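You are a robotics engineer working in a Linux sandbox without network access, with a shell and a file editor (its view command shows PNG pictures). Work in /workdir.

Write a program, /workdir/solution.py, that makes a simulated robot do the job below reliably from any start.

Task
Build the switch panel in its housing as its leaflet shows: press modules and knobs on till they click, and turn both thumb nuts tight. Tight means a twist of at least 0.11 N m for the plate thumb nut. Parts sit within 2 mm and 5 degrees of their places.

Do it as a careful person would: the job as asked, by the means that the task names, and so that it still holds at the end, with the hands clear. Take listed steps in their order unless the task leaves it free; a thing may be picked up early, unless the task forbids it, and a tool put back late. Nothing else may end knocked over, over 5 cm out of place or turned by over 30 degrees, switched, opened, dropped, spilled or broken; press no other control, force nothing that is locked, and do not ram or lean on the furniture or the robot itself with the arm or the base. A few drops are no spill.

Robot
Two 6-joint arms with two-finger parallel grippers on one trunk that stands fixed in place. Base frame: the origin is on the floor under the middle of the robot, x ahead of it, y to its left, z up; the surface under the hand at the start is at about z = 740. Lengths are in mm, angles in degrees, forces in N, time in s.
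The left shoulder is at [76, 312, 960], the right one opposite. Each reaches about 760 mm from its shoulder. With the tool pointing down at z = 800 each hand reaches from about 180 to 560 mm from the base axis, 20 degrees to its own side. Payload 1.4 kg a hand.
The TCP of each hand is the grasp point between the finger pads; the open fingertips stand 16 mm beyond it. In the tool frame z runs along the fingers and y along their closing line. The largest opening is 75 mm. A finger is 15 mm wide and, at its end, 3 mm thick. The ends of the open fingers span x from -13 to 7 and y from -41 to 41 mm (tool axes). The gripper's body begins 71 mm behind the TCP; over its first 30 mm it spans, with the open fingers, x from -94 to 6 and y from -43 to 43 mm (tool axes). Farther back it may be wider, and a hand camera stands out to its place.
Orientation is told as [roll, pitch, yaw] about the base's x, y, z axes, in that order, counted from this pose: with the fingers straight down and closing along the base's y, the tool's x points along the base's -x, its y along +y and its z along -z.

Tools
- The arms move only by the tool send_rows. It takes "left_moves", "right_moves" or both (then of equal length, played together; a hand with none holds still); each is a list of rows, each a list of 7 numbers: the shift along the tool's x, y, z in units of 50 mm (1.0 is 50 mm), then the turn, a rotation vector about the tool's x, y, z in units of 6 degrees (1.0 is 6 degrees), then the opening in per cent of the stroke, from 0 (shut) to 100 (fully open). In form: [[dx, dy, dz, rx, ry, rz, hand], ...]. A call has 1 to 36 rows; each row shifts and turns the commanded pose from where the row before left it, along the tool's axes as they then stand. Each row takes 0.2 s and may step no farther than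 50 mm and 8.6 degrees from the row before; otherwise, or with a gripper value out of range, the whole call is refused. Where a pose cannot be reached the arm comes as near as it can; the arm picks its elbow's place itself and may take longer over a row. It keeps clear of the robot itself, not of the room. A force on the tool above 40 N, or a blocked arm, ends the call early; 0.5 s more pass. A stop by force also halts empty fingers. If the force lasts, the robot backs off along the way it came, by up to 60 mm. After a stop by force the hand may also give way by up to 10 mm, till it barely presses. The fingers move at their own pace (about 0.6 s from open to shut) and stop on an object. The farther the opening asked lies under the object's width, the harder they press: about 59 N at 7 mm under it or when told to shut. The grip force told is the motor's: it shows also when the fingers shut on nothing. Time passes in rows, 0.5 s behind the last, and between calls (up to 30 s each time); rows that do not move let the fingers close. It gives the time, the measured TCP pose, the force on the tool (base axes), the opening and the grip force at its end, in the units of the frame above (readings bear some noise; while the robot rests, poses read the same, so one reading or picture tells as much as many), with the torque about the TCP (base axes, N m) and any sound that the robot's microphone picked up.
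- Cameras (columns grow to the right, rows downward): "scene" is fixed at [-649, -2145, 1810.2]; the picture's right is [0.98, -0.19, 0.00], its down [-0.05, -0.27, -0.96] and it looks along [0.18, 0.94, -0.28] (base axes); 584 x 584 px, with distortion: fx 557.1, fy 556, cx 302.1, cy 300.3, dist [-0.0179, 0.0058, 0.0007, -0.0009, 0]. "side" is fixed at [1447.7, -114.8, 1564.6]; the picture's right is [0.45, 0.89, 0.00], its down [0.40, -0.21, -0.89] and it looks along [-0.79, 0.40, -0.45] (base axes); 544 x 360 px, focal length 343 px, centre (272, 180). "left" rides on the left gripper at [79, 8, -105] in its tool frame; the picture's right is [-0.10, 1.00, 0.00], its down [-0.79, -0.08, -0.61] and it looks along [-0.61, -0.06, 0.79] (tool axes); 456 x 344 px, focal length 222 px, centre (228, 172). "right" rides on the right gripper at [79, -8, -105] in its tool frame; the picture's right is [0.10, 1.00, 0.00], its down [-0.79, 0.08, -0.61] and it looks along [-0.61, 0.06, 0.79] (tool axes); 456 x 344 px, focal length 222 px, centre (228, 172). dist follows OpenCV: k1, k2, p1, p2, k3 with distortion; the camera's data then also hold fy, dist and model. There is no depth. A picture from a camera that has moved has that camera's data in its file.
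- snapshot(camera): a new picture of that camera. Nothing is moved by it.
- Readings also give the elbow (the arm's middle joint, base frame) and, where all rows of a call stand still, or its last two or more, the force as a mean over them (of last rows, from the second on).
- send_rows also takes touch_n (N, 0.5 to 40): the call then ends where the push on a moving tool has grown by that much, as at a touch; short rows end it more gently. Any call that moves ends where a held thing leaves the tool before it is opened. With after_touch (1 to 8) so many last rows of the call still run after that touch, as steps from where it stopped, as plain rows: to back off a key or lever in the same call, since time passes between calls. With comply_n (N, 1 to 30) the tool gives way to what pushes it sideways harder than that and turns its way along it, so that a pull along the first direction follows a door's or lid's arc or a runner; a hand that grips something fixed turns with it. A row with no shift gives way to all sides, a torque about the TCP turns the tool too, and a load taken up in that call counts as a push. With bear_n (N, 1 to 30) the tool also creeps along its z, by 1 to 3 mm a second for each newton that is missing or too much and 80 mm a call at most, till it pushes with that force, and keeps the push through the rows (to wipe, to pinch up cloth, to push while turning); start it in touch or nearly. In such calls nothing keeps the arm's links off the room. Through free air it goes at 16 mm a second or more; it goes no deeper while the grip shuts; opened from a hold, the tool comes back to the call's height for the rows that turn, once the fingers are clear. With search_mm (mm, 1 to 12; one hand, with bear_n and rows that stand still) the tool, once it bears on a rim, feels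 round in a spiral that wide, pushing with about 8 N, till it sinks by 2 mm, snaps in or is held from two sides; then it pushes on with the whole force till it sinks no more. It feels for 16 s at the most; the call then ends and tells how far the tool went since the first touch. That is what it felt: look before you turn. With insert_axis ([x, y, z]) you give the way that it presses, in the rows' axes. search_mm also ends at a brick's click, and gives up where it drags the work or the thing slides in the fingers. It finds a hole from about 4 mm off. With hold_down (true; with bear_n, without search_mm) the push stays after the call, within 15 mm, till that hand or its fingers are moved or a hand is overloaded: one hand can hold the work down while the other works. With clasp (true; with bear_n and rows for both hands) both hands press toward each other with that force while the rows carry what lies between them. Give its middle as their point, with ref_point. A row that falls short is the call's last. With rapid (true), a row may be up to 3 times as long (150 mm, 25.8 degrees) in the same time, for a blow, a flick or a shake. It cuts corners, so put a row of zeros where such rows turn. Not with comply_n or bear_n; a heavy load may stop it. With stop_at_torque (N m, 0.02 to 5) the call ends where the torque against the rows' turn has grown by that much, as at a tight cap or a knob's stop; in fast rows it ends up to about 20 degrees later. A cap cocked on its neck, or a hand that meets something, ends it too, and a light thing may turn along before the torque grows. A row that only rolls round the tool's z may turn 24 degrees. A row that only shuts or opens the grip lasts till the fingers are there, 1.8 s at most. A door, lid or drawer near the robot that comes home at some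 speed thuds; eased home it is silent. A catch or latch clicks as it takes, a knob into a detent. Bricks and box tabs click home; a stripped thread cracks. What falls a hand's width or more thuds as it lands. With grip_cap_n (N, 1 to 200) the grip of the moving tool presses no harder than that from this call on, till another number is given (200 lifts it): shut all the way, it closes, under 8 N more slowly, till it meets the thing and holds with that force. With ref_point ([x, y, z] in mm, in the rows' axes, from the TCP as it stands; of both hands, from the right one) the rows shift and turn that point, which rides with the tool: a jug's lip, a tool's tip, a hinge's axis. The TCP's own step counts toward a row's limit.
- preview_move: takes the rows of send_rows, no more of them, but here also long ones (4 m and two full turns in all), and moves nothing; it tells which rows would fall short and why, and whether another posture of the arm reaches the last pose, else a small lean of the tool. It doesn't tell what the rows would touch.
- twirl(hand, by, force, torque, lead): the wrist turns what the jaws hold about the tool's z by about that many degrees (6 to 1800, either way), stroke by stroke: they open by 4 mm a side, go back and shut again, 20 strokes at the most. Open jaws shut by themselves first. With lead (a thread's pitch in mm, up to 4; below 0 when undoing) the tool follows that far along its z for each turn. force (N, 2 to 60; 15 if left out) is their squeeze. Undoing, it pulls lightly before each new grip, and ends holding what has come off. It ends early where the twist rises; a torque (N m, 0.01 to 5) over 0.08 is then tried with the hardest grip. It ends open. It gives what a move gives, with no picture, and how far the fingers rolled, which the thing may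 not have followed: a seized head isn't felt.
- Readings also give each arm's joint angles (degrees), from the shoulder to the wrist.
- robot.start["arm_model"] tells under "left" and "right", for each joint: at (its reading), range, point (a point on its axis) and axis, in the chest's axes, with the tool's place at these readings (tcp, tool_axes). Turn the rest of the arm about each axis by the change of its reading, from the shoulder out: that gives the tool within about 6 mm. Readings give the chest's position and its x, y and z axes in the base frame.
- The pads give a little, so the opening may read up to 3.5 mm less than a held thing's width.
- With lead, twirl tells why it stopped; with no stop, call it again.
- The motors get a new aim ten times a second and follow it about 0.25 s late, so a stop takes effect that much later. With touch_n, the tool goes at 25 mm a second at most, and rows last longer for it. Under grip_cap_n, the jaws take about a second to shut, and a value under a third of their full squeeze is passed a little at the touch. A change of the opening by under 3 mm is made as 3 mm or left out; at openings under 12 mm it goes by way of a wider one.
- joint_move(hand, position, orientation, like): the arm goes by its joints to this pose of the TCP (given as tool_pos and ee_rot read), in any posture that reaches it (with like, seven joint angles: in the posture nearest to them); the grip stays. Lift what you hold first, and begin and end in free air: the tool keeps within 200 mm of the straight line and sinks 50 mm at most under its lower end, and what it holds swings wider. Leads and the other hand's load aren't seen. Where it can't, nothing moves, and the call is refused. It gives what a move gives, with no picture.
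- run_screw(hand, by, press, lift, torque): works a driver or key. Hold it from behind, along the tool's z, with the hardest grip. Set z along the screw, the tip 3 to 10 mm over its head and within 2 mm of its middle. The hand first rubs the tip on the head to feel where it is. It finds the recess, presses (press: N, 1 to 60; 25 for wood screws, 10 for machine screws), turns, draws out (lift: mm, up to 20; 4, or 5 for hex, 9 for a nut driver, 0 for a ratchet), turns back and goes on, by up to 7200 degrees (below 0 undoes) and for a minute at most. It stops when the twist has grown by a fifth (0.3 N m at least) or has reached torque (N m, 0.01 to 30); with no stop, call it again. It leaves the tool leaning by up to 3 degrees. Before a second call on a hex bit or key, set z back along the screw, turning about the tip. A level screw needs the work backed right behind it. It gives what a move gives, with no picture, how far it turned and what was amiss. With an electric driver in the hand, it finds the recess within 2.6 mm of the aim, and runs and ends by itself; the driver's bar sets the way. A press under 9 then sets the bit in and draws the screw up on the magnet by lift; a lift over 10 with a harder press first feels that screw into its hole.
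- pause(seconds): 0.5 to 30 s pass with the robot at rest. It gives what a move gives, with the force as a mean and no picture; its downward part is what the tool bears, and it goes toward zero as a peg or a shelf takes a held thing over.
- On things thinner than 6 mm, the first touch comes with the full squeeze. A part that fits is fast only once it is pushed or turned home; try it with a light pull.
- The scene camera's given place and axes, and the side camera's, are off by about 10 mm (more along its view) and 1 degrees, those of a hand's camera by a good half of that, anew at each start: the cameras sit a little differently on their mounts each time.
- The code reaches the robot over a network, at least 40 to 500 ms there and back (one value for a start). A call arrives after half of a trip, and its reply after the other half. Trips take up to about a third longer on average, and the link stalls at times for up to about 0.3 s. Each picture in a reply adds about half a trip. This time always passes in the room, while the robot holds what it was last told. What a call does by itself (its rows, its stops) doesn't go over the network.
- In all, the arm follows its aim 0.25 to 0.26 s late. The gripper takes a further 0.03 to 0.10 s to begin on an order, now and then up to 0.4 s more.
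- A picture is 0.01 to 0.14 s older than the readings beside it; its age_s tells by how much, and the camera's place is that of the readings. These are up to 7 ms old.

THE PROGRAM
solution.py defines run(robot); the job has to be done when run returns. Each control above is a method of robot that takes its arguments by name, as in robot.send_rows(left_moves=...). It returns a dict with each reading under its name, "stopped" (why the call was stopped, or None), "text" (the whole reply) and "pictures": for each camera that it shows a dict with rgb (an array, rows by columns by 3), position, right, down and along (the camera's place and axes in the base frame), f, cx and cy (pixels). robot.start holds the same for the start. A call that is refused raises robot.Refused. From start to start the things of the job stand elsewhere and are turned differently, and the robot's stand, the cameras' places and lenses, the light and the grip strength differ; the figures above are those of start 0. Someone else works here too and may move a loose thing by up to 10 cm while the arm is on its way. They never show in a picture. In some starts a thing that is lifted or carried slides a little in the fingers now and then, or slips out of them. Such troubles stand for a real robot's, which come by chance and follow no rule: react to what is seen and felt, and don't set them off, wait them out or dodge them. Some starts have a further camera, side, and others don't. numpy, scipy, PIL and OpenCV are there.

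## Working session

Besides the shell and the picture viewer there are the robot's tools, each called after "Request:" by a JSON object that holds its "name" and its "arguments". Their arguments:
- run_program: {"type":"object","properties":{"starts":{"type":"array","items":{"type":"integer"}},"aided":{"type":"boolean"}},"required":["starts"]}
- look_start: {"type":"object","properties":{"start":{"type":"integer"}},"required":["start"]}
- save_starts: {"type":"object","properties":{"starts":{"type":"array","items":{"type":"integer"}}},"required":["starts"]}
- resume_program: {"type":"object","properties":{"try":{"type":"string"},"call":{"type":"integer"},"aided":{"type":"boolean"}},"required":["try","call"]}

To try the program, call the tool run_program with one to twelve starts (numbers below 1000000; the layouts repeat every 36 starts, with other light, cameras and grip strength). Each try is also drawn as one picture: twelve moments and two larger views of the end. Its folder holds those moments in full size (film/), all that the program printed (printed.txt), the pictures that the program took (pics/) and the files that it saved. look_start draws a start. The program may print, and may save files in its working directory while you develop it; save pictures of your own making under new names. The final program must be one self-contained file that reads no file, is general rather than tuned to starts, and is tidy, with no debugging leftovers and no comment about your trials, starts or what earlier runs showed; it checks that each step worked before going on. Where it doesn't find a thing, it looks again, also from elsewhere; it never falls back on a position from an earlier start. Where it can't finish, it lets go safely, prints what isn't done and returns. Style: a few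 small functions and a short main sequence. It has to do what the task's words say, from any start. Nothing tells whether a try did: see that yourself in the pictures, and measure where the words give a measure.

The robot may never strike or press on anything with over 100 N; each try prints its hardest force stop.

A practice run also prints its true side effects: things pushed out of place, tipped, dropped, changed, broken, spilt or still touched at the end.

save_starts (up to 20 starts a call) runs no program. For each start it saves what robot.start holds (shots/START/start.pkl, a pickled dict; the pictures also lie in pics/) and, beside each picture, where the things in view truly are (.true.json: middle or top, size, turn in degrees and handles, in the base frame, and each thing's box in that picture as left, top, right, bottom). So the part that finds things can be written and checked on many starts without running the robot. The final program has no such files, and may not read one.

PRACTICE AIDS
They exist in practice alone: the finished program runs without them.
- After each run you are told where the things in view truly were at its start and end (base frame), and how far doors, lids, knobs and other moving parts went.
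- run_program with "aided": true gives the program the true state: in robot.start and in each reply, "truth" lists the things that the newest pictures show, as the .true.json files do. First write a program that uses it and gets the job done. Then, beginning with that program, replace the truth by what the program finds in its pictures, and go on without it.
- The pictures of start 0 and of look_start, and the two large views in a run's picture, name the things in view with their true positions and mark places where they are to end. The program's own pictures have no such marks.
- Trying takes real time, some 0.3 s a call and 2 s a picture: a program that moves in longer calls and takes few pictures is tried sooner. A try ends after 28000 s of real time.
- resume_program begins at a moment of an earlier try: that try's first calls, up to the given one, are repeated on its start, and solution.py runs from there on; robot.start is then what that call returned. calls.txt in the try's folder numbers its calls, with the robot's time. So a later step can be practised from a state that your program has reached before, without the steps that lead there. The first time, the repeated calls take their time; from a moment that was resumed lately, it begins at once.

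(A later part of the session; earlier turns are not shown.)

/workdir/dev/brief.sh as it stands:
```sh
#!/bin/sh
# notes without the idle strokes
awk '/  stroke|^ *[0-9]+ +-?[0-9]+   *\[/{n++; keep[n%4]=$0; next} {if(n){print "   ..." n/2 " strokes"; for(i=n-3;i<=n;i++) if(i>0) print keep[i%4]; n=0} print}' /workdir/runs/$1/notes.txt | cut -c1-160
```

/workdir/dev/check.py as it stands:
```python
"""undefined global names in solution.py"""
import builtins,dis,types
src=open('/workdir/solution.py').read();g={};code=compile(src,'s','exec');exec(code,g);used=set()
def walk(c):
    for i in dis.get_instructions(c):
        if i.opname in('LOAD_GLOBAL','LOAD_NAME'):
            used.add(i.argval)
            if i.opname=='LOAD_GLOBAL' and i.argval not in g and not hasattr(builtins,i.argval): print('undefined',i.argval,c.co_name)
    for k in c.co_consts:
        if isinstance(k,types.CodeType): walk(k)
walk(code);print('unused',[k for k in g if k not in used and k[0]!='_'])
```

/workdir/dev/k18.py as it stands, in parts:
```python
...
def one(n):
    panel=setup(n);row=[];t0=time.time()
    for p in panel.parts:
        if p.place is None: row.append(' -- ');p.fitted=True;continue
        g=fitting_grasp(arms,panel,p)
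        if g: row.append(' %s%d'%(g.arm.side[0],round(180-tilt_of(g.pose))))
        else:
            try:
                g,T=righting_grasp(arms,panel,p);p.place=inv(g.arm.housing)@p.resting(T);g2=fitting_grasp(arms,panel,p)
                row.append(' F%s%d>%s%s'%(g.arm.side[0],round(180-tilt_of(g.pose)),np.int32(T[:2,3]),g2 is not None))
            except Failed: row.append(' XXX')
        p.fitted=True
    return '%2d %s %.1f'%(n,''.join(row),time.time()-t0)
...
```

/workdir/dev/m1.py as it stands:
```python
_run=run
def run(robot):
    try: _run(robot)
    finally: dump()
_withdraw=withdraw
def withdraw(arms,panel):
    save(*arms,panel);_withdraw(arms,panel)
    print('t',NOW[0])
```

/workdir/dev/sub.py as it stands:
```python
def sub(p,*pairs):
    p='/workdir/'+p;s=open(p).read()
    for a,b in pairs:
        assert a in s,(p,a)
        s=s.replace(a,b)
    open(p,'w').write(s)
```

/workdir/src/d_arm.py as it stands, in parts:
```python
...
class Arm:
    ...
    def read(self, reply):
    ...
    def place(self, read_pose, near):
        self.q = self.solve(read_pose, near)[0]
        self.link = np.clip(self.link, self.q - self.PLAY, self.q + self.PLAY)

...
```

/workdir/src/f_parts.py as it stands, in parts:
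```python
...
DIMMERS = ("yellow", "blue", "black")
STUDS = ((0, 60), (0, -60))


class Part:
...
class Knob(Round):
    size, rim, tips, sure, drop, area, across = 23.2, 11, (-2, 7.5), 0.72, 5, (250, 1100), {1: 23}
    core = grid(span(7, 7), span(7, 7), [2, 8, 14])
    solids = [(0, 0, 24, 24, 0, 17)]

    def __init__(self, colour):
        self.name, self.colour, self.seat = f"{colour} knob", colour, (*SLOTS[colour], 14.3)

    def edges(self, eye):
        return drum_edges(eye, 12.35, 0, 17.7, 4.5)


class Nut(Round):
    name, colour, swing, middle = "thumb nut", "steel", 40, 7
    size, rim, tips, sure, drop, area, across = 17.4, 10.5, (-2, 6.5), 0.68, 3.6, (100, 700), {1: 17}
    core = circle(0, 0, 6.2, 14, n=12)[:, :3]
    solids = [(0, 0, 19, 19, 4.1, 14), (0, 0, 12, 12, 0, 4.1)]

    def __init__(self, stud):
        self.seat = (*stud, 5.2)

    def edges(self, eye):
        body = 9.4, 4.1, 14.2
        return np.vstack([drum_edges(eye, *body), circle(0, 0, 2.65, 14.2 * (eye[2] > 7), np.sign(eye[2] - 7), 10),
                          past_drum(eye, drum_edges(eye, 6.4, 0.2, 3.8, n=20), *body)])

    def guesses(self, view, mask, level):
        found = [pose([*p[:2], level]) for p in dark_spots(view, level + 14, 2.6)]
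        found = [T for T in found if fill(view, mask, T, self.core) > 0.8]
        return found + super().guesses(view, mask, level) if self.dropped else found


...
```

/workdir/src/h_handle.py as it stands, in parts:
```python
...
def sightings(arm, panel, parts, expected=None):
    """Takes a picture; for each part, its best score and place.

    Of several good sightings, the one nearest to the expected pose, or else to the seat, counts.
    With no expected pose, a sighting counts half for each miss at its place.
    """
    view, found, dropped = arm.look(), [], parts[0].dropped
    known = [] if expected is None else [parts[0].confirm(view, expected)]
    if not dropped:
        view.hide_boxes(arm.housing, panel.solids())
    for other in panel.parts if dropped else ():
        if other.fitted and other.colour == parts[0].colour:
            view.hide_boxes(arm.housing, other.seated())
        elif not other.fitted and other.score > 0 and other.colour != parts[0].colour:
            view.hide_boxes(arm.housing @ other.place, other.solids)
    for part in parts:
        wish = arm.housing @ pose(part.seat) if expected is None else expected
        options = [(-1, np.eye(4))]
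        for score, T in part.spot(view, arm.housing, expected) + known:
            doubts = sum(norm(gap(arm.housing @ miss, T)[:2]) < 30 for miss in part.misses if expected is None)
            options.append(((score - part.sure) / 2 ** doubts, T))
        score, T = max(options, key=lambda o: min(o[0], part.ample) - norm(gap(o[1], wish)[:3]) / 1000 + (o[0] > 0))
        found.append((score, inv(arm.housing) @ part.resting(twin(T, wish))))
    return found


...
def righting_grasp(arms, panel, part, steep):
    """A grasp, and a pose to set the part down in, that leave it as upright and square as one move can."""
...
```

```bash
cd /workdir/dev; python - <<'E'
from sub import sub
sub('src/h_handle.py',("/ 2 ** doubts, T))","/ 2 ** min(doubts, 2), T))"),
("With no expected pose, a sighting counts half for each miss at its place.","With no expected pose, a sighting counts for less where the part was missed before."))
sub('dev/k18.py',("righting_grasp(arms,panel,p);","righting_grasp(arms,panel,p,False);"),("except Failed","except TypeError"))
E
python k18.py
```

```text
 0  l41 l35 l32 l32 l32 l32 r38 l32 r32 r32 r35 l32 0.2
 1  l41 l35 l32 l32 l32 l32 r38 l32 r32 r32 r35 l32 0.2
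 2  l41 l35 l32 l32 l32 l32 r38 l32 r32 r32 r35 l32 0.2
 3  r47 l44 l47 l35 l32 l32 r44 l35 r41 r35 r44 l41 0.8
 4  l32 l32 l32 l32 l32 l32 r44 l32 l32 l32 l32 l32 0.2
 5  l41 l35 l35 l32 l32 l32 r38 l32 r32 r32 r35 l32 0.2
 6  l41 Fl10>[435 366]True l32 l32 l32 l32 r38 l32 r32 r32 r35 l32 1.1
 7  l41 l35 l32 l32 l32 l41 r38 l32 r32 r32 r35 l32 0.2
 8  r41 l35 l32 l32 l32 l32 r38 l32 r32 r32 r35 l32 0.2
 9  r41 l35 l32 l32 l32 l32 r38 l32 r32 r32 r35 l32 0.2
10  r41 l35 l32 l32 l32 l32 r38 l32 r32 r32 r35 l32 0.2
11  l32 l32 l32 l32 l32 l41 r44 l32 l32 l32 l32 l32 0.2
12  r41 l35 l32 l32 l32 l32 r38 l32 r32 r32 r35 l32 0.2
13  l41 l35 l32 l32 l32 l32 r38 l32 r32 r32 r35 l32 0.2
14  l41 l35 l35 l32 l32 l32 r38 l32 r32 r32 r35 l32 0.2
15  l41 l35 l32 l32 l32 l32 r38 l32 r32 r32 r35 l32 0.2
16  l41 l35 l32 r32 l32 l32 r38 l32 r32 r32 r35 l32 0.2
17  l32 l32 l32 l32 l32 l32 r44 l32 l32 l32 l32 l32 0.2
18  l41 l35 l35 l32 l32 l32 r38 l32 r32 r32 r35 l32 0.2
19  l32 l32 l32 l32 l32 l32 r44 l32 l32 l32 l32 l32 0.2
20  r41 l35 l32 l32 l32 l32 r38 l32 r32 r32 r35 l32 0.2
21  r41 l35 l32 l32 l32 l32 r38 l32 r32 r32 r35 l32 0.2
22  l41 l35 l32 l32 l32 l32 r38 l32 r32 r32 r35 l32 0.2
23  r41 l35 l38 l32 l32 l32 r38 l32 r32 r32 r35 l32 0.2
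24  l41 l35 l32 l32 l32 l32 r38 l32 r32 r32 r35 l32 0.2
25  l44 l41 l38 l32 l32 l32 r53 l32 l44 l35 l41 l38 0.5
26  r41 l35 l32 l32 l32 l35 r38 l32 r32 r32 r35 l32 0.2
27  l41 l35 l32 l32 l32 l32 r38 l32 r32 r32 r35 l32 0.2
28  l41 l35 l32 r32 l32 l32 r38 l32 r32 r32 r35 l32 0.2
29  l44 l41 l38 l32 l32 l32 r53 l32 l44 l35 l41 l38 0.6
30  l41 l35 --  l32 l32 l32 r38 l32 r32 r32 r35 l32 0.2
31  l41 l35 l32 l32 l32 l32 r38 l32 r32 r32 r35 l32 0.2
32  r41 l35 l44 l32 l32 l32 r38 l32 r32 r32 r35 l32 0.3
33  l41 l35 l32 l32 l32 l32 r38 l32 r32 r32 r35 l32 0.2
34  r41 l35 l32 l32 l32 l32 r38 l32 r32 r32 r35 l32 0.2
35  r41 l35 l32 l32 l32 l32 r38 l32 r32 r32 r35 l32 0.2
```

```bash
cd /workdir/dev; for r in ../runs/039* ../runs/040*; do awk -v r=${r##*start} 'BEGIN{printf "%s ",r} /===== /{if(s)printf "%s ",s; s=substr($4,1,2) substr($5,1,1) ":"; m=($5=="module")} /shut/{side=substr($4,1,1)} /settled/{ s=s (m? "." : side "(" $4+0 "," $5+0 ")")} END{print s}' $r/notes.txt; done; sh brief.sh 040_start2033 | awk '/===== thumb/{n++} n==2' | grep -v "spot\|down" | head -42 | cut -c1-150
```

```text
2019 blm:. whm:. blm:. grm:. yem:. rem:. cop:r(0.5,0)r(-0.5,0) thn:l(0,0) thn:r(0,0) yek:r(0,0) blk:r(0,0) blk:l(0,0)
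2020 blm:. whm:. blm:. grm:. yem:. rem:. cop:r(0.5,0)r(-0.5,0) thn:l(0,0) thn:l(0,0) yek:l(0,0) blk:l(0,0) blk:l(0,0)
2022 blm:. whm:. blm: blm:. grm:. yem:. rem:. cop:r(0.5,0)r(-0.5,0)r(1.5,0)r(0.5,0.7) thn:l(0,0)l(2,0)l(-2,0) thn:r(0,0) yek:r(0,0) blk:r(0,0) blk:l(0,0)l(2,0)l(-2,0)l(0,-1.4)
2041 blm:. whm:. blm:. grm:. yem:. rem:. cop:r(0.5,0) thn:l(0,0)l(2,0)l(-2,0) thn:l(0,0)l(2,0)l(-2,0) yek:l(0,0) blk:l(0,0) blk:l(0,0)
2017 blm:. whm:. blm:. grm:. yem:. rem:. cop:r(0,0) thn:l(0,0)l(2,0)l(-2,0) thn:r(0,0)r(2,0)r(-2,0) yek:r(0,0)r(2,0) blk:r(0,0)r(2,0) blk:l(0,0)
2018 blm:. whm:. blm:. grm:. yem:. rem:. cop:r(0,0) thn:l(0,0) thn:r(0,0) yek:r(0,0)r(2,0) blk:l(0,0) blk:l(0,0)
2027 blm:. whm:. blm:. grm:. yem:. rem:. cop:r(0,0) thn:l(0,0) thn:l(0,0)l(2,0)l(-2,0) yek:l(0,0) blk:l(0,0)l(2,0) blk:l(0,0)
2033 blm:. whm:. blm:. grm:. yem:. rem:. cop:r(0,0) thn:l(0,0)l(2,0)l(-2,0) thn:l(0,0)l(2,0)l(-2,0)l(0,-1.4) yek:l(0,0) blk:l(0,0) blk:l(0,0)
2035 blm:. whm:
2045 blm:. whm:. blm:. grm:. yem:. rem:. cop:r(0,0) thn:l(0,0)l(2,0)l(-2,0) thn:l(0,0) yek:l(0,0) blk:l(0,0) blk:l(0,0)
1222  65 ===== thumb nut
1243  69 settle 1
1245  69 shut left 17.60
1251  70 measure 0.92 [0. -0.2 -0.8 -0.1 0. 0. ] 0.87 [-0.5 -0.4 -0.3 -0.4 0. -0.2] off [-0.4 3.1 23.3 0.5 0.3 0.2]
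1260  71 measure 0.94 [0.2 -0.2 -0.2 -0.1 0. -0. ] 0.77 [0.9 -0.7 1.6 -0.5 -0.1 -0.2] off [1. -0. 14.2 -0.2 -0.1 -0.5]
1260  71 settled 0 0 4 0 [1. -0. 14.2 -0.2 -0.1 -0.5]
1263  71  landed [0.6 0. -0.1 -0.2 -0. -0.5]
1264  71  peck [-0.3 0. -3.4 -0.2 0.4 -0.5]
1264  72 measure 0.92 [0.2 -0.2 -0.1 -0. 0. 0. ] 0.75 [-1.3 0.8 -2.5 -0.3 0.3 -0.1] off [1.7 -0.1 10.2 -0.4 -0.1 -0.5]
1264  72  axis 0.08 11.23
1269  73 measure 0.94 [0.3 -0.1 -0.2 -0. 0. -0. ] 0.83 [-0.6 0.5 -1.7 -0.4 -0. 0. ] off [5.5 0.3 20.4 -0.4 -0.4 0.1]
1282  73 settled 2 0 1 7 [3.7 0.1 14.7 -0.5 0.2 0.1]
1284  73  landed [2.8 0.1 2.2 -0.5 0.4 0.1]
1286  73  peck [1.8 0.1 -2. -0.5 0.9 0.1]
1286  74 measure 0.98 [0.2 -0.1 -0. -0. 0.1 -0. ] 0.83 [-0.7 1.2 -0.5 -0.2 0.4 -0. ] off [3.1 -0.6 9.9 -0.7 0.5 0. ]
1286  74  axis 0.37 11.84
1293  75 measure 0.98 [-0.1 0. -0. 0. 0. -0. ] 0.80 [0.8 0.8 2.3 -0.3 0.1 0. ] off [-0.1 -0.9 14.6 -0.3 -0.5 -0.2]
1297  75 settled -2 0 2 2 [-1.4 -0. 13.9 -0. -0.3 -0. ]
1299  75  landed [-2.3 0. -0.7 -0. -0. -0. ]
1301  75  peck [-3.5 0. -4.9 -0. 0.5 -0. ]
1301  76 measure 0.94 [-0. 0.1 0. -0. -0. 0. ] 0.77 [-1.1 0.5 -2.8 -0.3 0.3 -0.1] off [-2. 0.1 8.9 -0.1 0.2 -0. ]
1301  76  axis 0.02 7.65
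1305  77 measure 0.92 [-0. -0. -0. -0. -0. 0.] 0.85 [-0.4 -0.1 -2. -0.3 0.1 -0. ] off [2.7 -1.9 19.8 -0.6 -0.2 -0.1]
1309  77 settled 0 -1.40 1 2 [1.6 -1.4 15. -0.4 0.2 -0.5]
1311  77  landed [-0.1 -1.4 -0.6 -0.4 0.8 -0.5]
1313  77  peck [-2.1 -0.6 -6.8 -0.2 1.4 -0.4]
1313  78 measure 0.92 [0. 0.2 0.1 -0.1 -0.1 0. ] 0.80 [-1. -0. -0.8 -0.4 0.4 -0.1] off [-1. 0.1 4.8 -0.1 1. -0.4]
1313  78  axis 0.02 4.15
   ...28 strokes
1880  78  stroke 30 16.60 [-0.8 -3. 1.1 0. 0.1 -0.2] [1.6 0.9 1.1] [-0.4 -0.2 0.2]
1882  78   [1.3 3. 2.7 2. ]
1902  78  stroke 37 17.80 [-1.5 -1.5 0.5 0.5 -0.1 0.5] [1.6 0.9 1.1] [-0.4 -0.2 0.2]
1903  78   [3.1 1.7 5.7 2.6]
1917  78  tight [3. 2.7 2. 3.1 1.7 5.7 2.6 5.2]
1925  79  axis 0.14 -0.48
1930  79 ===== yellow knob
1947  82 settle 0
1950  82 shut left 22.70
1956  83 measure 0.81 [-0.1 0. 0. -0. 0. -0. ] 0.93 [-0.9 -1.6 -2.7 -0.3 0.1 0.2] off [4.7 2.7 33.2 -0.3 -0.8 0.2]
1964  84 measure 0.88 [-0.3 -0. 0.1 -0. -0. 0. ] 0.90 [1.4 1.6 0.1 -0.4 -0.2 0.2] off [2.1 -2. 18.6 -0.5 -0.2 -0.4]
1969  84 settled 0 0 3 3 [1.1 0.1 15.8 0. 0.1 -0.1]
1971  84  landed [-1.7 0.2 -4.1 -0. 1.1 -0.1]
```

```bash
cd /workdir/dev; python - <<'E'
from sub import sub
import re
s=open('/workdir/src/f_parts.py').read()
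s=re.sub(r'    spots = \(0\.5, 0\).*\n','    spots = (0.5, 0) + ROUND_ABOUT * (-1, 0.7)\n',s)
s=re.sub(r'    spots = \(0, 0\), \(-1, -1.3\).*\n','    spots = ROUND_ABOUT * (-1.3, 1.4)\n',s)
s=re.sub(r'    spots = \(0, 0\), \(2, 0\).*\n','',s)
open('/workdir/src/f_parts.py','w').write(s)
sub('src/f_parts.py',
("STUDS = ((0, 60), (0, -60))\n","STUDS = ((0, 60), (0, -60))\nROUND_ABOUT = np.array([(0, 0), (1, 0), (-1, 0), (0, -1), (0, 1), (2, 0), (-2, 0), (0, 0)])\n"),
("    solids = [(0, 0, 24, 24, 0, 17)]\n","    solids = [(0, 0, 24, 24, 0, 17)]\n    spots = (0.7, 0) + ROUND_ABOUT * (1.8, 1.4)\n"),
("(0, 0, 12, 12, 0, 4.1)]\n","(0, 0, 12, 12, 0, 4.1)]\n    spots = (-1, 0) + ROUND_ABOUT * (-1.6, 1.3)\n"))
E
grep -n spots ../src/*.py; sh build.sh m1.py; python check.py
```

```text
../src/e_find.py:35:def dark_spots(view, z, radius):
../src/f_parts.py:16:    spots: where round that it is tried; drop: how far it sinks at least once it has entered; size: its width between the
../src/f_parts.py:101:    spots = (0.5, 0) + ROUND_ABOUT * (-1, 0.7)
../src/f_parts.py:123:    spots = ROUND_ABOUT * (-1.3, 1.4)
../src/f_parts.py:146:    spots = (0.7, 0) + ROUND_ABOUT * (1.8, 1.4)
../src/f_parts.py:160:    spots = (-1, 0) + ROUND_ABOUT * (-1.6, 1.3)
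../src/f_parts.py:171:        found = [pose([*p[:2], level]) for p in dark_spots(view, level + 14, 2.6)]
../src/h_handle.py:168:    spots = [upright((*arm.points[0, :2], BENCH), a * outward) @ pose((radius, 0, 0)) for a in range(-20, 16, 5)]
../src/h_handle.py:173:    return max(spots, key=room)
../src/i_fit.py:114:    for x, y in part.spots:
unused ['P', 'truth', 'sound']
```

Request:
{"name": "run_program", "arguments": {"starts": [2071,2021,2023,2024,2030,2032,2046,2048]}}

```text
start 2071: the program ran to its end; ended at 1789 s after 1008 calls; force stops 0; side effects: none; picture: runs/041_start2071/film.png
truly, at the start (base frame, mm): brass cover plate middle [590.0, -135.0, 760.0], turned -90.0 degrees; black dimmer module middle [640.0, 315.0, 764.0], turned -89.0 degrees; white switch module middle [362.0, 238.0, 760.0], turned -85.0 degrees; blue dimmer module middle [427.0, 139.0, 764.0], turned -58.0 degrees; red switch module middle [567.0, 372.0, 760.0], turned -83.0 degrees; yellow dimmer module middle [659.0, 206.0, 764.0], turned -112.0 degrees; green switch module middle [488.0, 313.0, 760.0], turned -69.0 degrees; plate thumb nut middle [423.0, 28.0, 755.0], turned -99.0 degrees; plate thumb nut middle [425.0, -8.0, 755.0], turned -90.0 degrees; black dimmer knob middle [425.0, -60.0, 756.0], turned -90.0 degrees; blue dimmer knob middle [425.0, -111.0, 756.0], turned -92.0 degrees; yellow dimmer knob middle [425.0, -164.0, 756.0], turned -90.0 degrees; copper lock lever middle [415.0, -480.0, 757.0], turned -90.0 degrees; black lock lever middle [470.0, -480.0, 757.0], turned -90.0 degrees; brass lock lever middle [525.0, -480.0, 757.0], turned -90.0 degrees; water pipe leaflet middle [420.0, 746.0, 873.0], turned 180.0 degrees
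truly, at the end (base frame, mm): brass cover plate middle [560.0, 79.0, 792.0], turned -90.0 degrees; black dimmer module middle [594.0, 111.0, 783.0], turned -90.0 degrees; white switch module middle [594.0, 80.0, 779.0], turned -90.0 degrees; blue dimmer module middle [594.0, 49.0, 783.0], turned -90.0 degrees; red switch module middle [526.0, 111.0, 779.0], turned -90.0 degrees; yellow dimmer module middle [526.0, 80.0, 783.0], turned -90.0 degrees; green switch module middle [526.0, 49.0, 779.0], turned -90.0 degrees; plate thumb nut middle [560.0, 140.0, 794.0], turned -103.0 degrees; plate thumb nut middle [560.0, 20.0, 794.0], turned -102.0 degrees; black dimmer knob middle [594.0, 111.0, 806.0], turned -65.0 degrees; blue dimmer knob middle [594.0, 49.0, 806.0], turned -69.0 degrees; yellow dimmer knob middle [526.0, 80.0, 806.0], turned -63.0 degrees; copper lock lever middle [415.0, -480.0, 757.0], turned -90.0 degrees; black lock lever middle [470.0, -480.0, 757.0], turned -90.0 degrees; brass lock lever middle [525.0, -480.0, 757.0], turned -90.0 degrees; dead bolt middle [600.0, -456.0, 748.0], turned -90.0 degrees
t 1788.7

start 2021: the program ran to its end; ended at 2270 s after 1125 calls; force stops 0; side effects: none; picture: runs/041_start2021/film.png
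truly, at the start (base frame, mm): brass cover plate middle [590.0, -185.0, 760.0], turned -90.0 degrees; black dimmer module middle [658.0, 226.0, 764.0], turned -73.0 degrees; white switch module middle [491.0, 348.0, 760.0], turned -70.0 degrees; blue dimmer module middle [362.0, 96.0, 764.0], turned -68.0 degrees; red switch module middle [632.0, 297.0, 760.0], turned -108.0 degrees; yellow dimmer module middle [545.0, 208.0, 764.0], turned -70.0 degrees; green switch module middle [466.0, 227.0, 760.0], turned -73.0 degrees; plate thumb nut middle [425.0, -6.0, 755.0], turned -90.0 degrees; plate thumb nut middle [426.0, -44.0, 755.0], turned -93.0 degrees; black dimmer knob middle [425.0, -110.0, 756.0], turned -90.0 degrees; blue dimmer knob middle [425.0, -162.0, 756.0], turned -90.0 degrees; yellow dimmer knob middle [426.0, -229.0, 756.0], turned -91.0 degrees; water pipe leaflet middle [420.0, 696.0, 873.0], turned 180.0 degrees
truly, at the end (base frame, mm): brass cover plate middle [561.0, 29.0, 792.0], turned -90.0 degrees; black dimmer module middle [594.0, 61.0, 783.0], turned -90.0 degrees; white switch module middle [594.0, 30.0, 779.0], turned -90.0 degrees; blue dimmer module middle [594.0, -1.0, 783.0], turned -90.0 degrees; red switch module middle [526.0, 61.0, 779.0], turned -90.0 degrees; yellow dimmer module middle [526.0, 30.0, 783.0], turned -90.0 degrees; green switch module middle [526.0, -1.0, 779.0], turned -90.0 degrees; plate thumb nut middle [560.0, 90.0, 794.0], turned -82.0 degrees; plate thumb nut middle [560.0, -30.0, 794.0], turned -172.0 degrees; black dimmer knob middle [594.0, 61.0, 806.0], turned -66.0 degrees; blue dimmer knob middle [594.0, -1.0, 806.0], turned -81.0 degrees; yellow dimmer knob middle [526.0, 30.0, 806.0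], turned -66.0 degrees; copper lock lever middle [415.0, -530.0, 757.0], turned -90.0 degrees; black lock lever middle [470.0, -530.0, 757.0], turned -90.0 degrees; brass lock lever middle [525.0, -530.0, 757.0], turned -90.0 degrees; dead bolt middle [600.0, -506.0, 748.0], turned -90.0 degrees
t 2269.7

start 2023: the program ran to its end; ended at 2036 s after 966 calls; force stops 0; side effects: none; picture: runs/041_start2023/film.png
truly, at the start (base frame, mm): brass cover plate middle [590.0, -185.0, 760.0], turned -90.0 degrees; black dimmer module middle [543.0, 224.0, 764.0], turned -87.0 degrees; white switch module middle [369.0, 218.0, 760.0], turned -100.0 degrees; blue dimmer module middle [383.0, 112.0, 764.0], turned -76.0 degrees; red switch module middle [695.0, 259.0, 760.0], turned -73.0 degrees; yellow dimmer module middle [470.0, 172.0, 764.0], turned -129.0 degrees; green switch module middle [584.0, 169.0, 760.0], turned -81.0 degrees; plate thumb nut middle [421.0, -18.0, 755.0], turned -81.0 degrees; plate thumb nut middle [425.0, -58.0, 755.0], turned -90.0 degrees; black dimmer knob middle [425.0, -110.0, 756.0], turned -90.0 degrees; blue dimmer knob middle [425.0, -162.0, 756.0], turned -90.0 degrees; yellow dimmer knob middle [431.0, -226.0, 756.0], turned -82.0 degrees; water pipe leaflet middle [420.0, 696.0, 873.0], turned 180.0 degrees
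truly, at the end (base frame, mm): brass cover plate middle [560.0, 30.0, 792.0], turned -90.0 degrees; black dimmer module middle [594.0, 61.0, 783.0], turned -90.0 degrees; white switch module middle [594.0, 30.0, 779.0], turned -90.0 degrees; blue dimmer module middle [594.0, -1.0, 783.0], turned -90.0 degrees; red switch module middle [526.0, 61.0, 779.0], turned -90.0 degrees; yellow dimmer module middle [526.0, 30.0, 783.0], turned -90.0 degrees; green switch module middle [526.0, -1.0, 779.0], turned -90.0 degrees; plate thumb nut middle [560.0, 90.0, 794.0], turned -76.0 degrees; plate thumb nut middle [560.0, -30.0, 794.0], turned -116.0 degrees; black dimmer knob middle [594.0, 61.0, 806.0], turned -65.0 degrees; blue dimmer knob middle [594.0, -1.0, 806.0], turned -82.0 degrees; yellow dimmer knob middle [526.0, 30.0, 806.0], turned -58.0 degrees; copper lock lever middle [415.0, -530.0, 757.0], turned -90.0 degrees; black lock lever middle [470.0, -530.0, 757.0], turned -90.0 degrees; brass lock lever middle [525.0, -530.0, 757.0], turned -90.0 degrees; dead bolt middle [600.0, -506.0, 748.0], turned -90.0 degrees
t 2035.9

start 2024: the program ran to its end; ended at 1878 s after 976 calls; force stops 0; side effects: none; picture: runs/041_start2024/film.png
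truly, at the start (base frame, mm): brass cover plate middle [590.0, -185.0, 760.0], turned -90.0 degrees; black dimmer module middle [603.0, 240.0, 764.0], turned -61.0 degrees; white switch module middle [389.0, 275.0, 760.0], turned -108.0 degrees; blue dimmer module middle [459.0, 118.0, 764.0], turned -62.0 degrees; red switch module middle [630.0, 336.0, 760.0], turned -112.0 degrees; yellow dimmer module middle [562.0, 153.0, 764.0], turned -105.0 degrees; green switch module middle [453.0, 209.0, 760.0], turned -100.0 degrees; plate thumb nut middle [427.0, -20.0, 755.0], turned -90.0 degrees; plate thumb nut middle [433.0, -66.0, 755.0], turned -93.0 degrees; black dimmer knob middle [425.0, -110.0, 756.0], turned -90.0 degrees; blue dimmer knob middle [420.0, -175.0, 756.0], turned -92.0 degrees; yellow dimmer knob middle [425.0, -214.0, 756.0], turned -90.0 degrees; copper lock lever middle [415.0, -530.0, 757.0], turned -90.0 degrees; water pipe leaflet middle [420.0, 696.0, 873.0], turned 180.0 degrees; black lock lever middle [470.0, -530.0, 757.0], turned -90.0 degrees; brass lock lever middle [525.0, -530.0, 757.0], turned -90.0 degrees
truly, at the end (base frame, mm): brass cover plate middle [560.0, 29.0, 792.0], turned -90.0 degrees; black dimmer module middle [594.0, 61.0, 783.0], turned -90.0 degrees; white switch module middle [594.0, 30.0, 779.0], turned -91.0 degrees; blue dimmer module middle [594.0, -1.0, 783.0], turned -90.0 degrees; red switch module middle [526.0, 61.0, 779.0], turned -90.0 degrees; yellow dimmer module middle [526.0, 30.0, 783.0], turned -90.0 degrees; green switch module middle [526.0, -1.0, 779.0], turned -90.0 degrees; plate thumb nut middle [560.0, 90.0, 794.0], turned -101.0 degrees; plate thumb nut middle [560.0,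 -30.0, 794.0], turned -116.0 degrees; black dimmer knob middle [594.0, 61.0, 806.0], turned -66.0 degrees; blue dimmer knob middle [594.0, -1.0, 806.0], turned -82.0 degrees; yellow dimmer knob middle [526.0, 30.0, 806.0], turned -68.0 degrees; copper lock lever middle [415.0, -530.0, 757.0], turned -90.0 degrees; black lock lever middle [470.0, -530.0, 757.0], turned -90.0 degrees; brass lock lever middle [525.0, -530.0, 757.0], turned -90.0 degrees; dead bolt middle [600.0, -506.0, 748.0], turned -90.0 degrees
t 1878.0

start 2030: the program ran to its end; ended at 2076 s after 1032 calls; force stops 0; side effects: none; picture: runs/041_start2030/film.png
truly, at the start (base frame, mm): brass cover plate middle [590.0, -185.0, 760.0], turned -90.0 degrees; black dimmer module middle [658.0, 244.0, 764.0], turned -61.0 degrees; white switch module middle [444.0, 314.0, 760.0], turned -62.0 degrees; blue dimmer module middle [451.0, 171.0, 764.0], turned -125.0 degrees; red switch module middle [647.0, 328.0, 760.0], turned -124.0 degrees; yellow dimmer module middle [582.0, 165.0, 764.0], turned -103.0 degrees; green switch module middle [428.0, 238.0, 760.0], turned -62.0 degrees; plate thumb nut middle [418.0, -24.0, 755.0], turned -90.0 degrees; plate thumb nut middle [424.0, -72.0, 755.0], turned -88.0 degrees; black dimmer knob middle [425.0, -110.0, 756.0], turned -90.0 degrees; blue dimmer knob middle [425.0, -162.0, 756.0], turned -90.0 degrees; yellow dimmer knob middle [425.0, -214.0, 756.0], turned -90.0 degrees; water pipe leaflet middle [420.0, 696.0, 873.0], turned 180.0 degrees
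truly, at the end (base frame, mm): brass cover plate middle [560.0, 30.0, 792.0], turned -90.0 degrees; black dimmer module middle [594.0, 61.0, 783.0], turned -90.0 degrees; white switch module middle [594.0, 30.0, 779.0], turned -90.0 degrees; blue dimmer module middle [594.0, -1.0, 783.0], turned -90.0 degrees; red switch module middle [526.0, 61.0, 779.0], turned -90.0 degrees; yellow dimmer module middle [526.0, 30.0, 783.0], turned -90.0 degrees; green switch module middle [526.0, -1.0, 779.0], turned -90.0 degrees; plate thumb nut middle [560.0, 90.0, 794.0], turned -85.0 degrees; plate thumb nut middle [560.0, -30.0, 794.0], turned -104.0 degrees; black dimmer knob middle [594.0, 61.0, 806.0], turned -65.0 degrees; blue dimmer knob middle [594.0, -1.0, 806.0], turned -67.0 degrees; yellow dimmer knob middle [526.0, 30.0, 806.0], turned -68.0 degrees; copper lock lever middle [415.0, -530.0, 757.0], turned -90.0 degrees; black lock lever middle [470.0, -530.0, 757.0], turned -90.0 degrees; brass lock lever middle [525.0, -530.0, 757.0], turned -90.0 degrees; water pipe leaflet middle [420.0, 696.0, 873.0], turned 180.0 degrees
t 2076.1

start 2032: the program ran to its end; ended at 2199 s after 1010 calls; force stops 0; side effects: none; picture: runs/041_start2032/film.png
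truly, at the start (base frame, mm): brass cover plate middle [590.0, -185.0, 760.0], turned -90.0 degrees; black dimmer module middle [636.0, 266.0, 764.0], turned -102.0 degrees; white switch module middle [461.0, 319.0, 760.0], turned -116.0 degrees; blue dimmer module middle [369.0, 105.0, 764.0], turned -92.0 degrees; red switch module middle [552.0, 275.0, 760.0], turned -79.0 degrees; yellow dimmer module middle [571.0, 177.0, 764.0], turned -89.0 degrees; green switch module middle [403.0, 153.0, 760.0], turned -83.0 degrees; plate thumb nut middle [425.0, -6.0, 755.0], turned -90.0 degrees; plate thumb nut middle [414.0, -53.0, 755.0], turned -93.0 degrees; black dimmer knob middle [425.0, -110.0, 756.0], turned -90.0 degrees; blue dimmer knob middle [425.0, -162.0, 756.0], turned -90.0 degrees; yellow dimmer knob middle [423.0, -228.0, 756.0], turned -85.0 degrees
truly, at the end (base frame, mm): brass cover plate middle [561.0, 29.0, 792.0], turned -90.0 degrees; black dimmer module middle [594.0, 61.0, 783.0], turned -90.0 degrees; white switch module middle [594.0, 30.0, 779.0], turned -90.0 degrees; blue dimmer module middle [594.0, -1.0, 783.0], turned -90.0 degrees; red switch module middle [526.0, 61.0, 779.0], turned -90.0 degrees; yellow dimmer module middle [526.0, 30.0, 783.0], turned -90.0 degrees; green switch module middle [526.0, -1.0, 779.0], turned -90.0 degrees; plate thumb nut middle [560.0, 90.0, 794.0], turned -93.0 degrees; plate thumb nut middle [560.0, -30.0, 794.0], turned -121.0 degrees; black dimmer knob middle [594.0, 61.0, 806.0], turned -65.0 degrees; blue dimmer knob middle [594.0, -1.0, 806.0], turned -66.0 degrees; yellow dimmer knob middle [526.0, 30.0, 806.0], turned -61.0 degrees; copper lock lever middle [415.0, -530.0,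 757.0], turned -90.0 degrees; black lock lever middle [470.0, -530.0, 757.0], turned -90.0 degrees; brass lock lever middle [525.0, -530.0, 757.0], turned -90.0 degrees; water pipe leaflet middle [420.0, 696.0, 873.0], turned 180.0 degrees
t 2199.2

start 2046: the program ran to its end; ended at 1957 s after 1098 calls; force stops 1, the hardest at 40 N; side effects: none; picture: runs/041_start2046/film.png
truly, at the start (base frame, mm): brass cover plate middle [590.0, -185.0, 760.0], turned -90.0 degrees; black dimmer module middle [651.0, 158.0, 764.0], turned -112.0 degrees; white switch module middle [398.0, 301.0, 760.0], turned -70.0 degrees; blue dimmer module middle [445.0, 136.0, 764.0], turned -104.0 degrees; red switch module middle [651.0, 233.0, 760.0], turned -74.0 degrees; yellow dimmer module middle [536.0, 169.0, 764.0], turned -83.0 degrees; green switch module middle [487.0, 293.0, 760.0], turned -53.0 degrees; plate thumb nut middle [425.0, -6.0, 755.0], turned -90.0 degrees; plate thumb nut middle [433.0, -43.0, 755.0], turned -89.0 degrees; black dimmer knob middle [425.0, -110.0, 756.0], turned -90.0 degrees; blue dimmer knob middle [425.0, -162.0, 756.0], turned -90.0 degrees; yellow dimmer knob middle [425.0, -214.0, 756.0], turned -90.0 degrees; copper lock lever middle [415.0, -530.0, 757.0], turned -90.0 degrees; black lock lever middle [470.0, -530.0, 757.0], turned -90.0 degrees; brass lock lever middle [525.0, -530.0, 757.0], turned -90.0 degrees; dead bolt middle [600.0, -506.0, 748.0], turned -90.0 degrees
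truly, at the end (base frame, mm): brass cover plate middle [561.0, 29.0, 792.0], turned -90.0 degrees; black dimmer module middle [594.0, 61.0, 783.0], turned -90.0 degrees; white switch module middle [594.0, 30.0, 779.0], turned -90.0 degrees; blue dimmer module middle [594.0, -1.0, 783.0], turned -90.0 degrees; red switch module middle [526.0, 61.0, 779.0], turned -90.0 degrees; yellow dimmer module middle [526.0, 30.0, 783.0], turned -91.0 degrees; green switch module middle [526.0, -1.0, 779.0], turned -90.0 degrees; plate thumb nut middle [560.0, 90.0, 794.0], turned -89.0 degrees; plate thumb nut middle [560.0, -30.0, 794.0], turned -123.0 degrees; black dimmer knob middle [594.0, 61.0, 806.0], turned -66.0 degrees; blue dimmer knob middle [594.0, -2.0, 806.0], turned -82.0 degrees; yellow dimmer knob middle [526.0, 29.0, 806.0], turned -68.0 degrees; copper lock lever middle [415.0, -530.0, 757.0], turned -90.0 degrees; black lock lever middle [470.0, -530.0, 757.0], turned -90.0 degrees; brass lock lever middle [525.0, -530.0, 757.0], turned -90.0 degrees; water pipe leaflet middle [420.0, 696.0, 873.0], turned 180.0 degrees
t 1957.1

start 2048: the program ran to its end; ended at 2371 s after 1156 calls; force stops 0; side effects: none; picture: runs/041_start2048/film.png
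truly, at the start (base frame, mm): brass cover plate middle [590.0, -185.0, 760.0], turned -90.0 degrees; black dimmer module middle [673.0, 203.0, 764.0], turned -57.0 degrees; white switch module middle [340.0, 180.0, 760.0], turned -123.0 degrees; blue dimmer module middle [433.0, 147.0, 764.0], turned -92.0 degrees; red switch module middle [461.0, 298.0, 760.0], turned -118.0 degrees; yellow dimmer module middle [562.0, 186.0, 764.0], turned -54.0 degrees; green switch module middle [564.0, 273.0, 760.0], turned -110.0 degrees; plate thumb nut middle [430.0, -20.0, 755.0], turned -97.0 degrees; plate thumb nut middle [425.0, -58.0, 755.0], turned -90.0 degrees; black dimmer knob middle [424.0, -96.0, 756.0], turned -86.0 degrees; blue dimmer knob middle [425.0, -162.0, 756.0], turned -90.0 degrees; yellow dimmer knob middle [425.0, -214.0, 756.0], turned -90.0 degrees; water pipe leaflet middle [420.0, 696.0, 873.0], turned 180.0 degrees
truly, at the end (base frame, mm): brass cover plate middle [561.0, 29.0, 792.0], turned -90.0 degrees; black dimmer module middle [594.0, 61.0, 783.0], turned -90.0 degrees; white switch module middle [594.0, 30.0, 779.0], turned -90.0 degrees; blue dimmer module middle [594.0, -1.0, 783.0], turned -90.0 degrees; red switch module middle [526.0, 61.0, 779.0], turned -90.0 degrees; yellow dimmer module middle [526.0, 30.0, 783.0], turned -90.0 degrees; green switch module middle [526.0, -1.0, 779.0], turned -90.0 degrees; plate thumb nut middle [357.0, -327.0, 749.0], turned -96.0 degrees; plate thumb nut middle [560.0, 90.0, 794.0], turned -86.0 degrees; black dimmer knob middle [424.0, -96.0, 756.0], turned -86.0 degrees; blue dimmer knob middle [425.0, -162.0, 756.0], turned -90.0 degrees; yellow dimmer knob middle [425.0, -214.0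, 756.0], turned -90.0 degrees; copper lock lever middle [415.0, -530.0, 757.0], turned -90.0 degrees; black lock lever middle [470.0, -530.0, 757.0], turned -90.0 degrees; brass lock lever middle [525.0, -530.0, 757.0], turned -90.0 degrees; dead bolt middle [600.0, -506.0, 748.0], turned -90.0 degrees
Stopped: the thumb nut could not be picked up. Not fitted: thumb nut, yellow knob, blue knob, black knob
t 2370.7
```

```bash
cd /workdir/dev; python odd.py 041 2>&1 | cut -c1-220 | head -80
```

```text
041_start2021 t=2257
     155 v22 white module measure 0.84 [-1.7, 0.5, -0.8, 0.0, -0.1, -0.1]
     cover plate: 8 tries
     793 again cover plate
041_start2023 t=2022
     542 v53 cover plate measure 0.85 [0.1, -0.0, -4.1, -0.4, 0.4, 0.2]
041_start2024 t=1866
     361 v38 red module spot 40 0.30 [-3.1, -15.2]
041_start2030 t=2063
     604 v55 cover plate measure 0.83 [0.0, -0.1, -3.5, -0.2, 0.2, 0.1]
     cover plate: 5 tries
041_start2032 t=2185
     blue knob: 4 tries
041_start2046 t=1945
     450 v59 red module STOP row 5 (left hand): the force on the tool passed its limit at 40 N 
     cover plate: 5 tries
041_start2048 t=2363
     113 blue module unsettled
     366 v51 black module righting left 23 0.00 33.38 lean 40.00 -> [433.5 400. 740.1] 0.24 15.00
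     787 v88 thumb nut SLIPPED
     1499 v109 thumb nut spot 40 -0.33 [-1.3, 1.5]
     1614 v135 thumb nut NOGRASP [305.3 -369.8 -37.8] 90.07
     1685 v148 thumb nut NOGRASP [307. -262.3 -26.4] 89.68
     1770 v165 thumb nut righting right 17 89.99 60.91 lean 10.00 -> [372.5 -327.3 749.6] 90.33 -5.0
     1827 v168 thumb nut righting right 17 89.84 -4.58 lean 50.00 -> [358.3 -326. 741. ] 10.00 -5.00
     1831 v169 thumb nut spot 40 -0.05 [0.1, -0.9]
     1889 v182 thumb nut NOGRASP [321.7 -264.9 -33.6] 89.69
041_start2071 t=1777
     yellow knob: 3 tries
```

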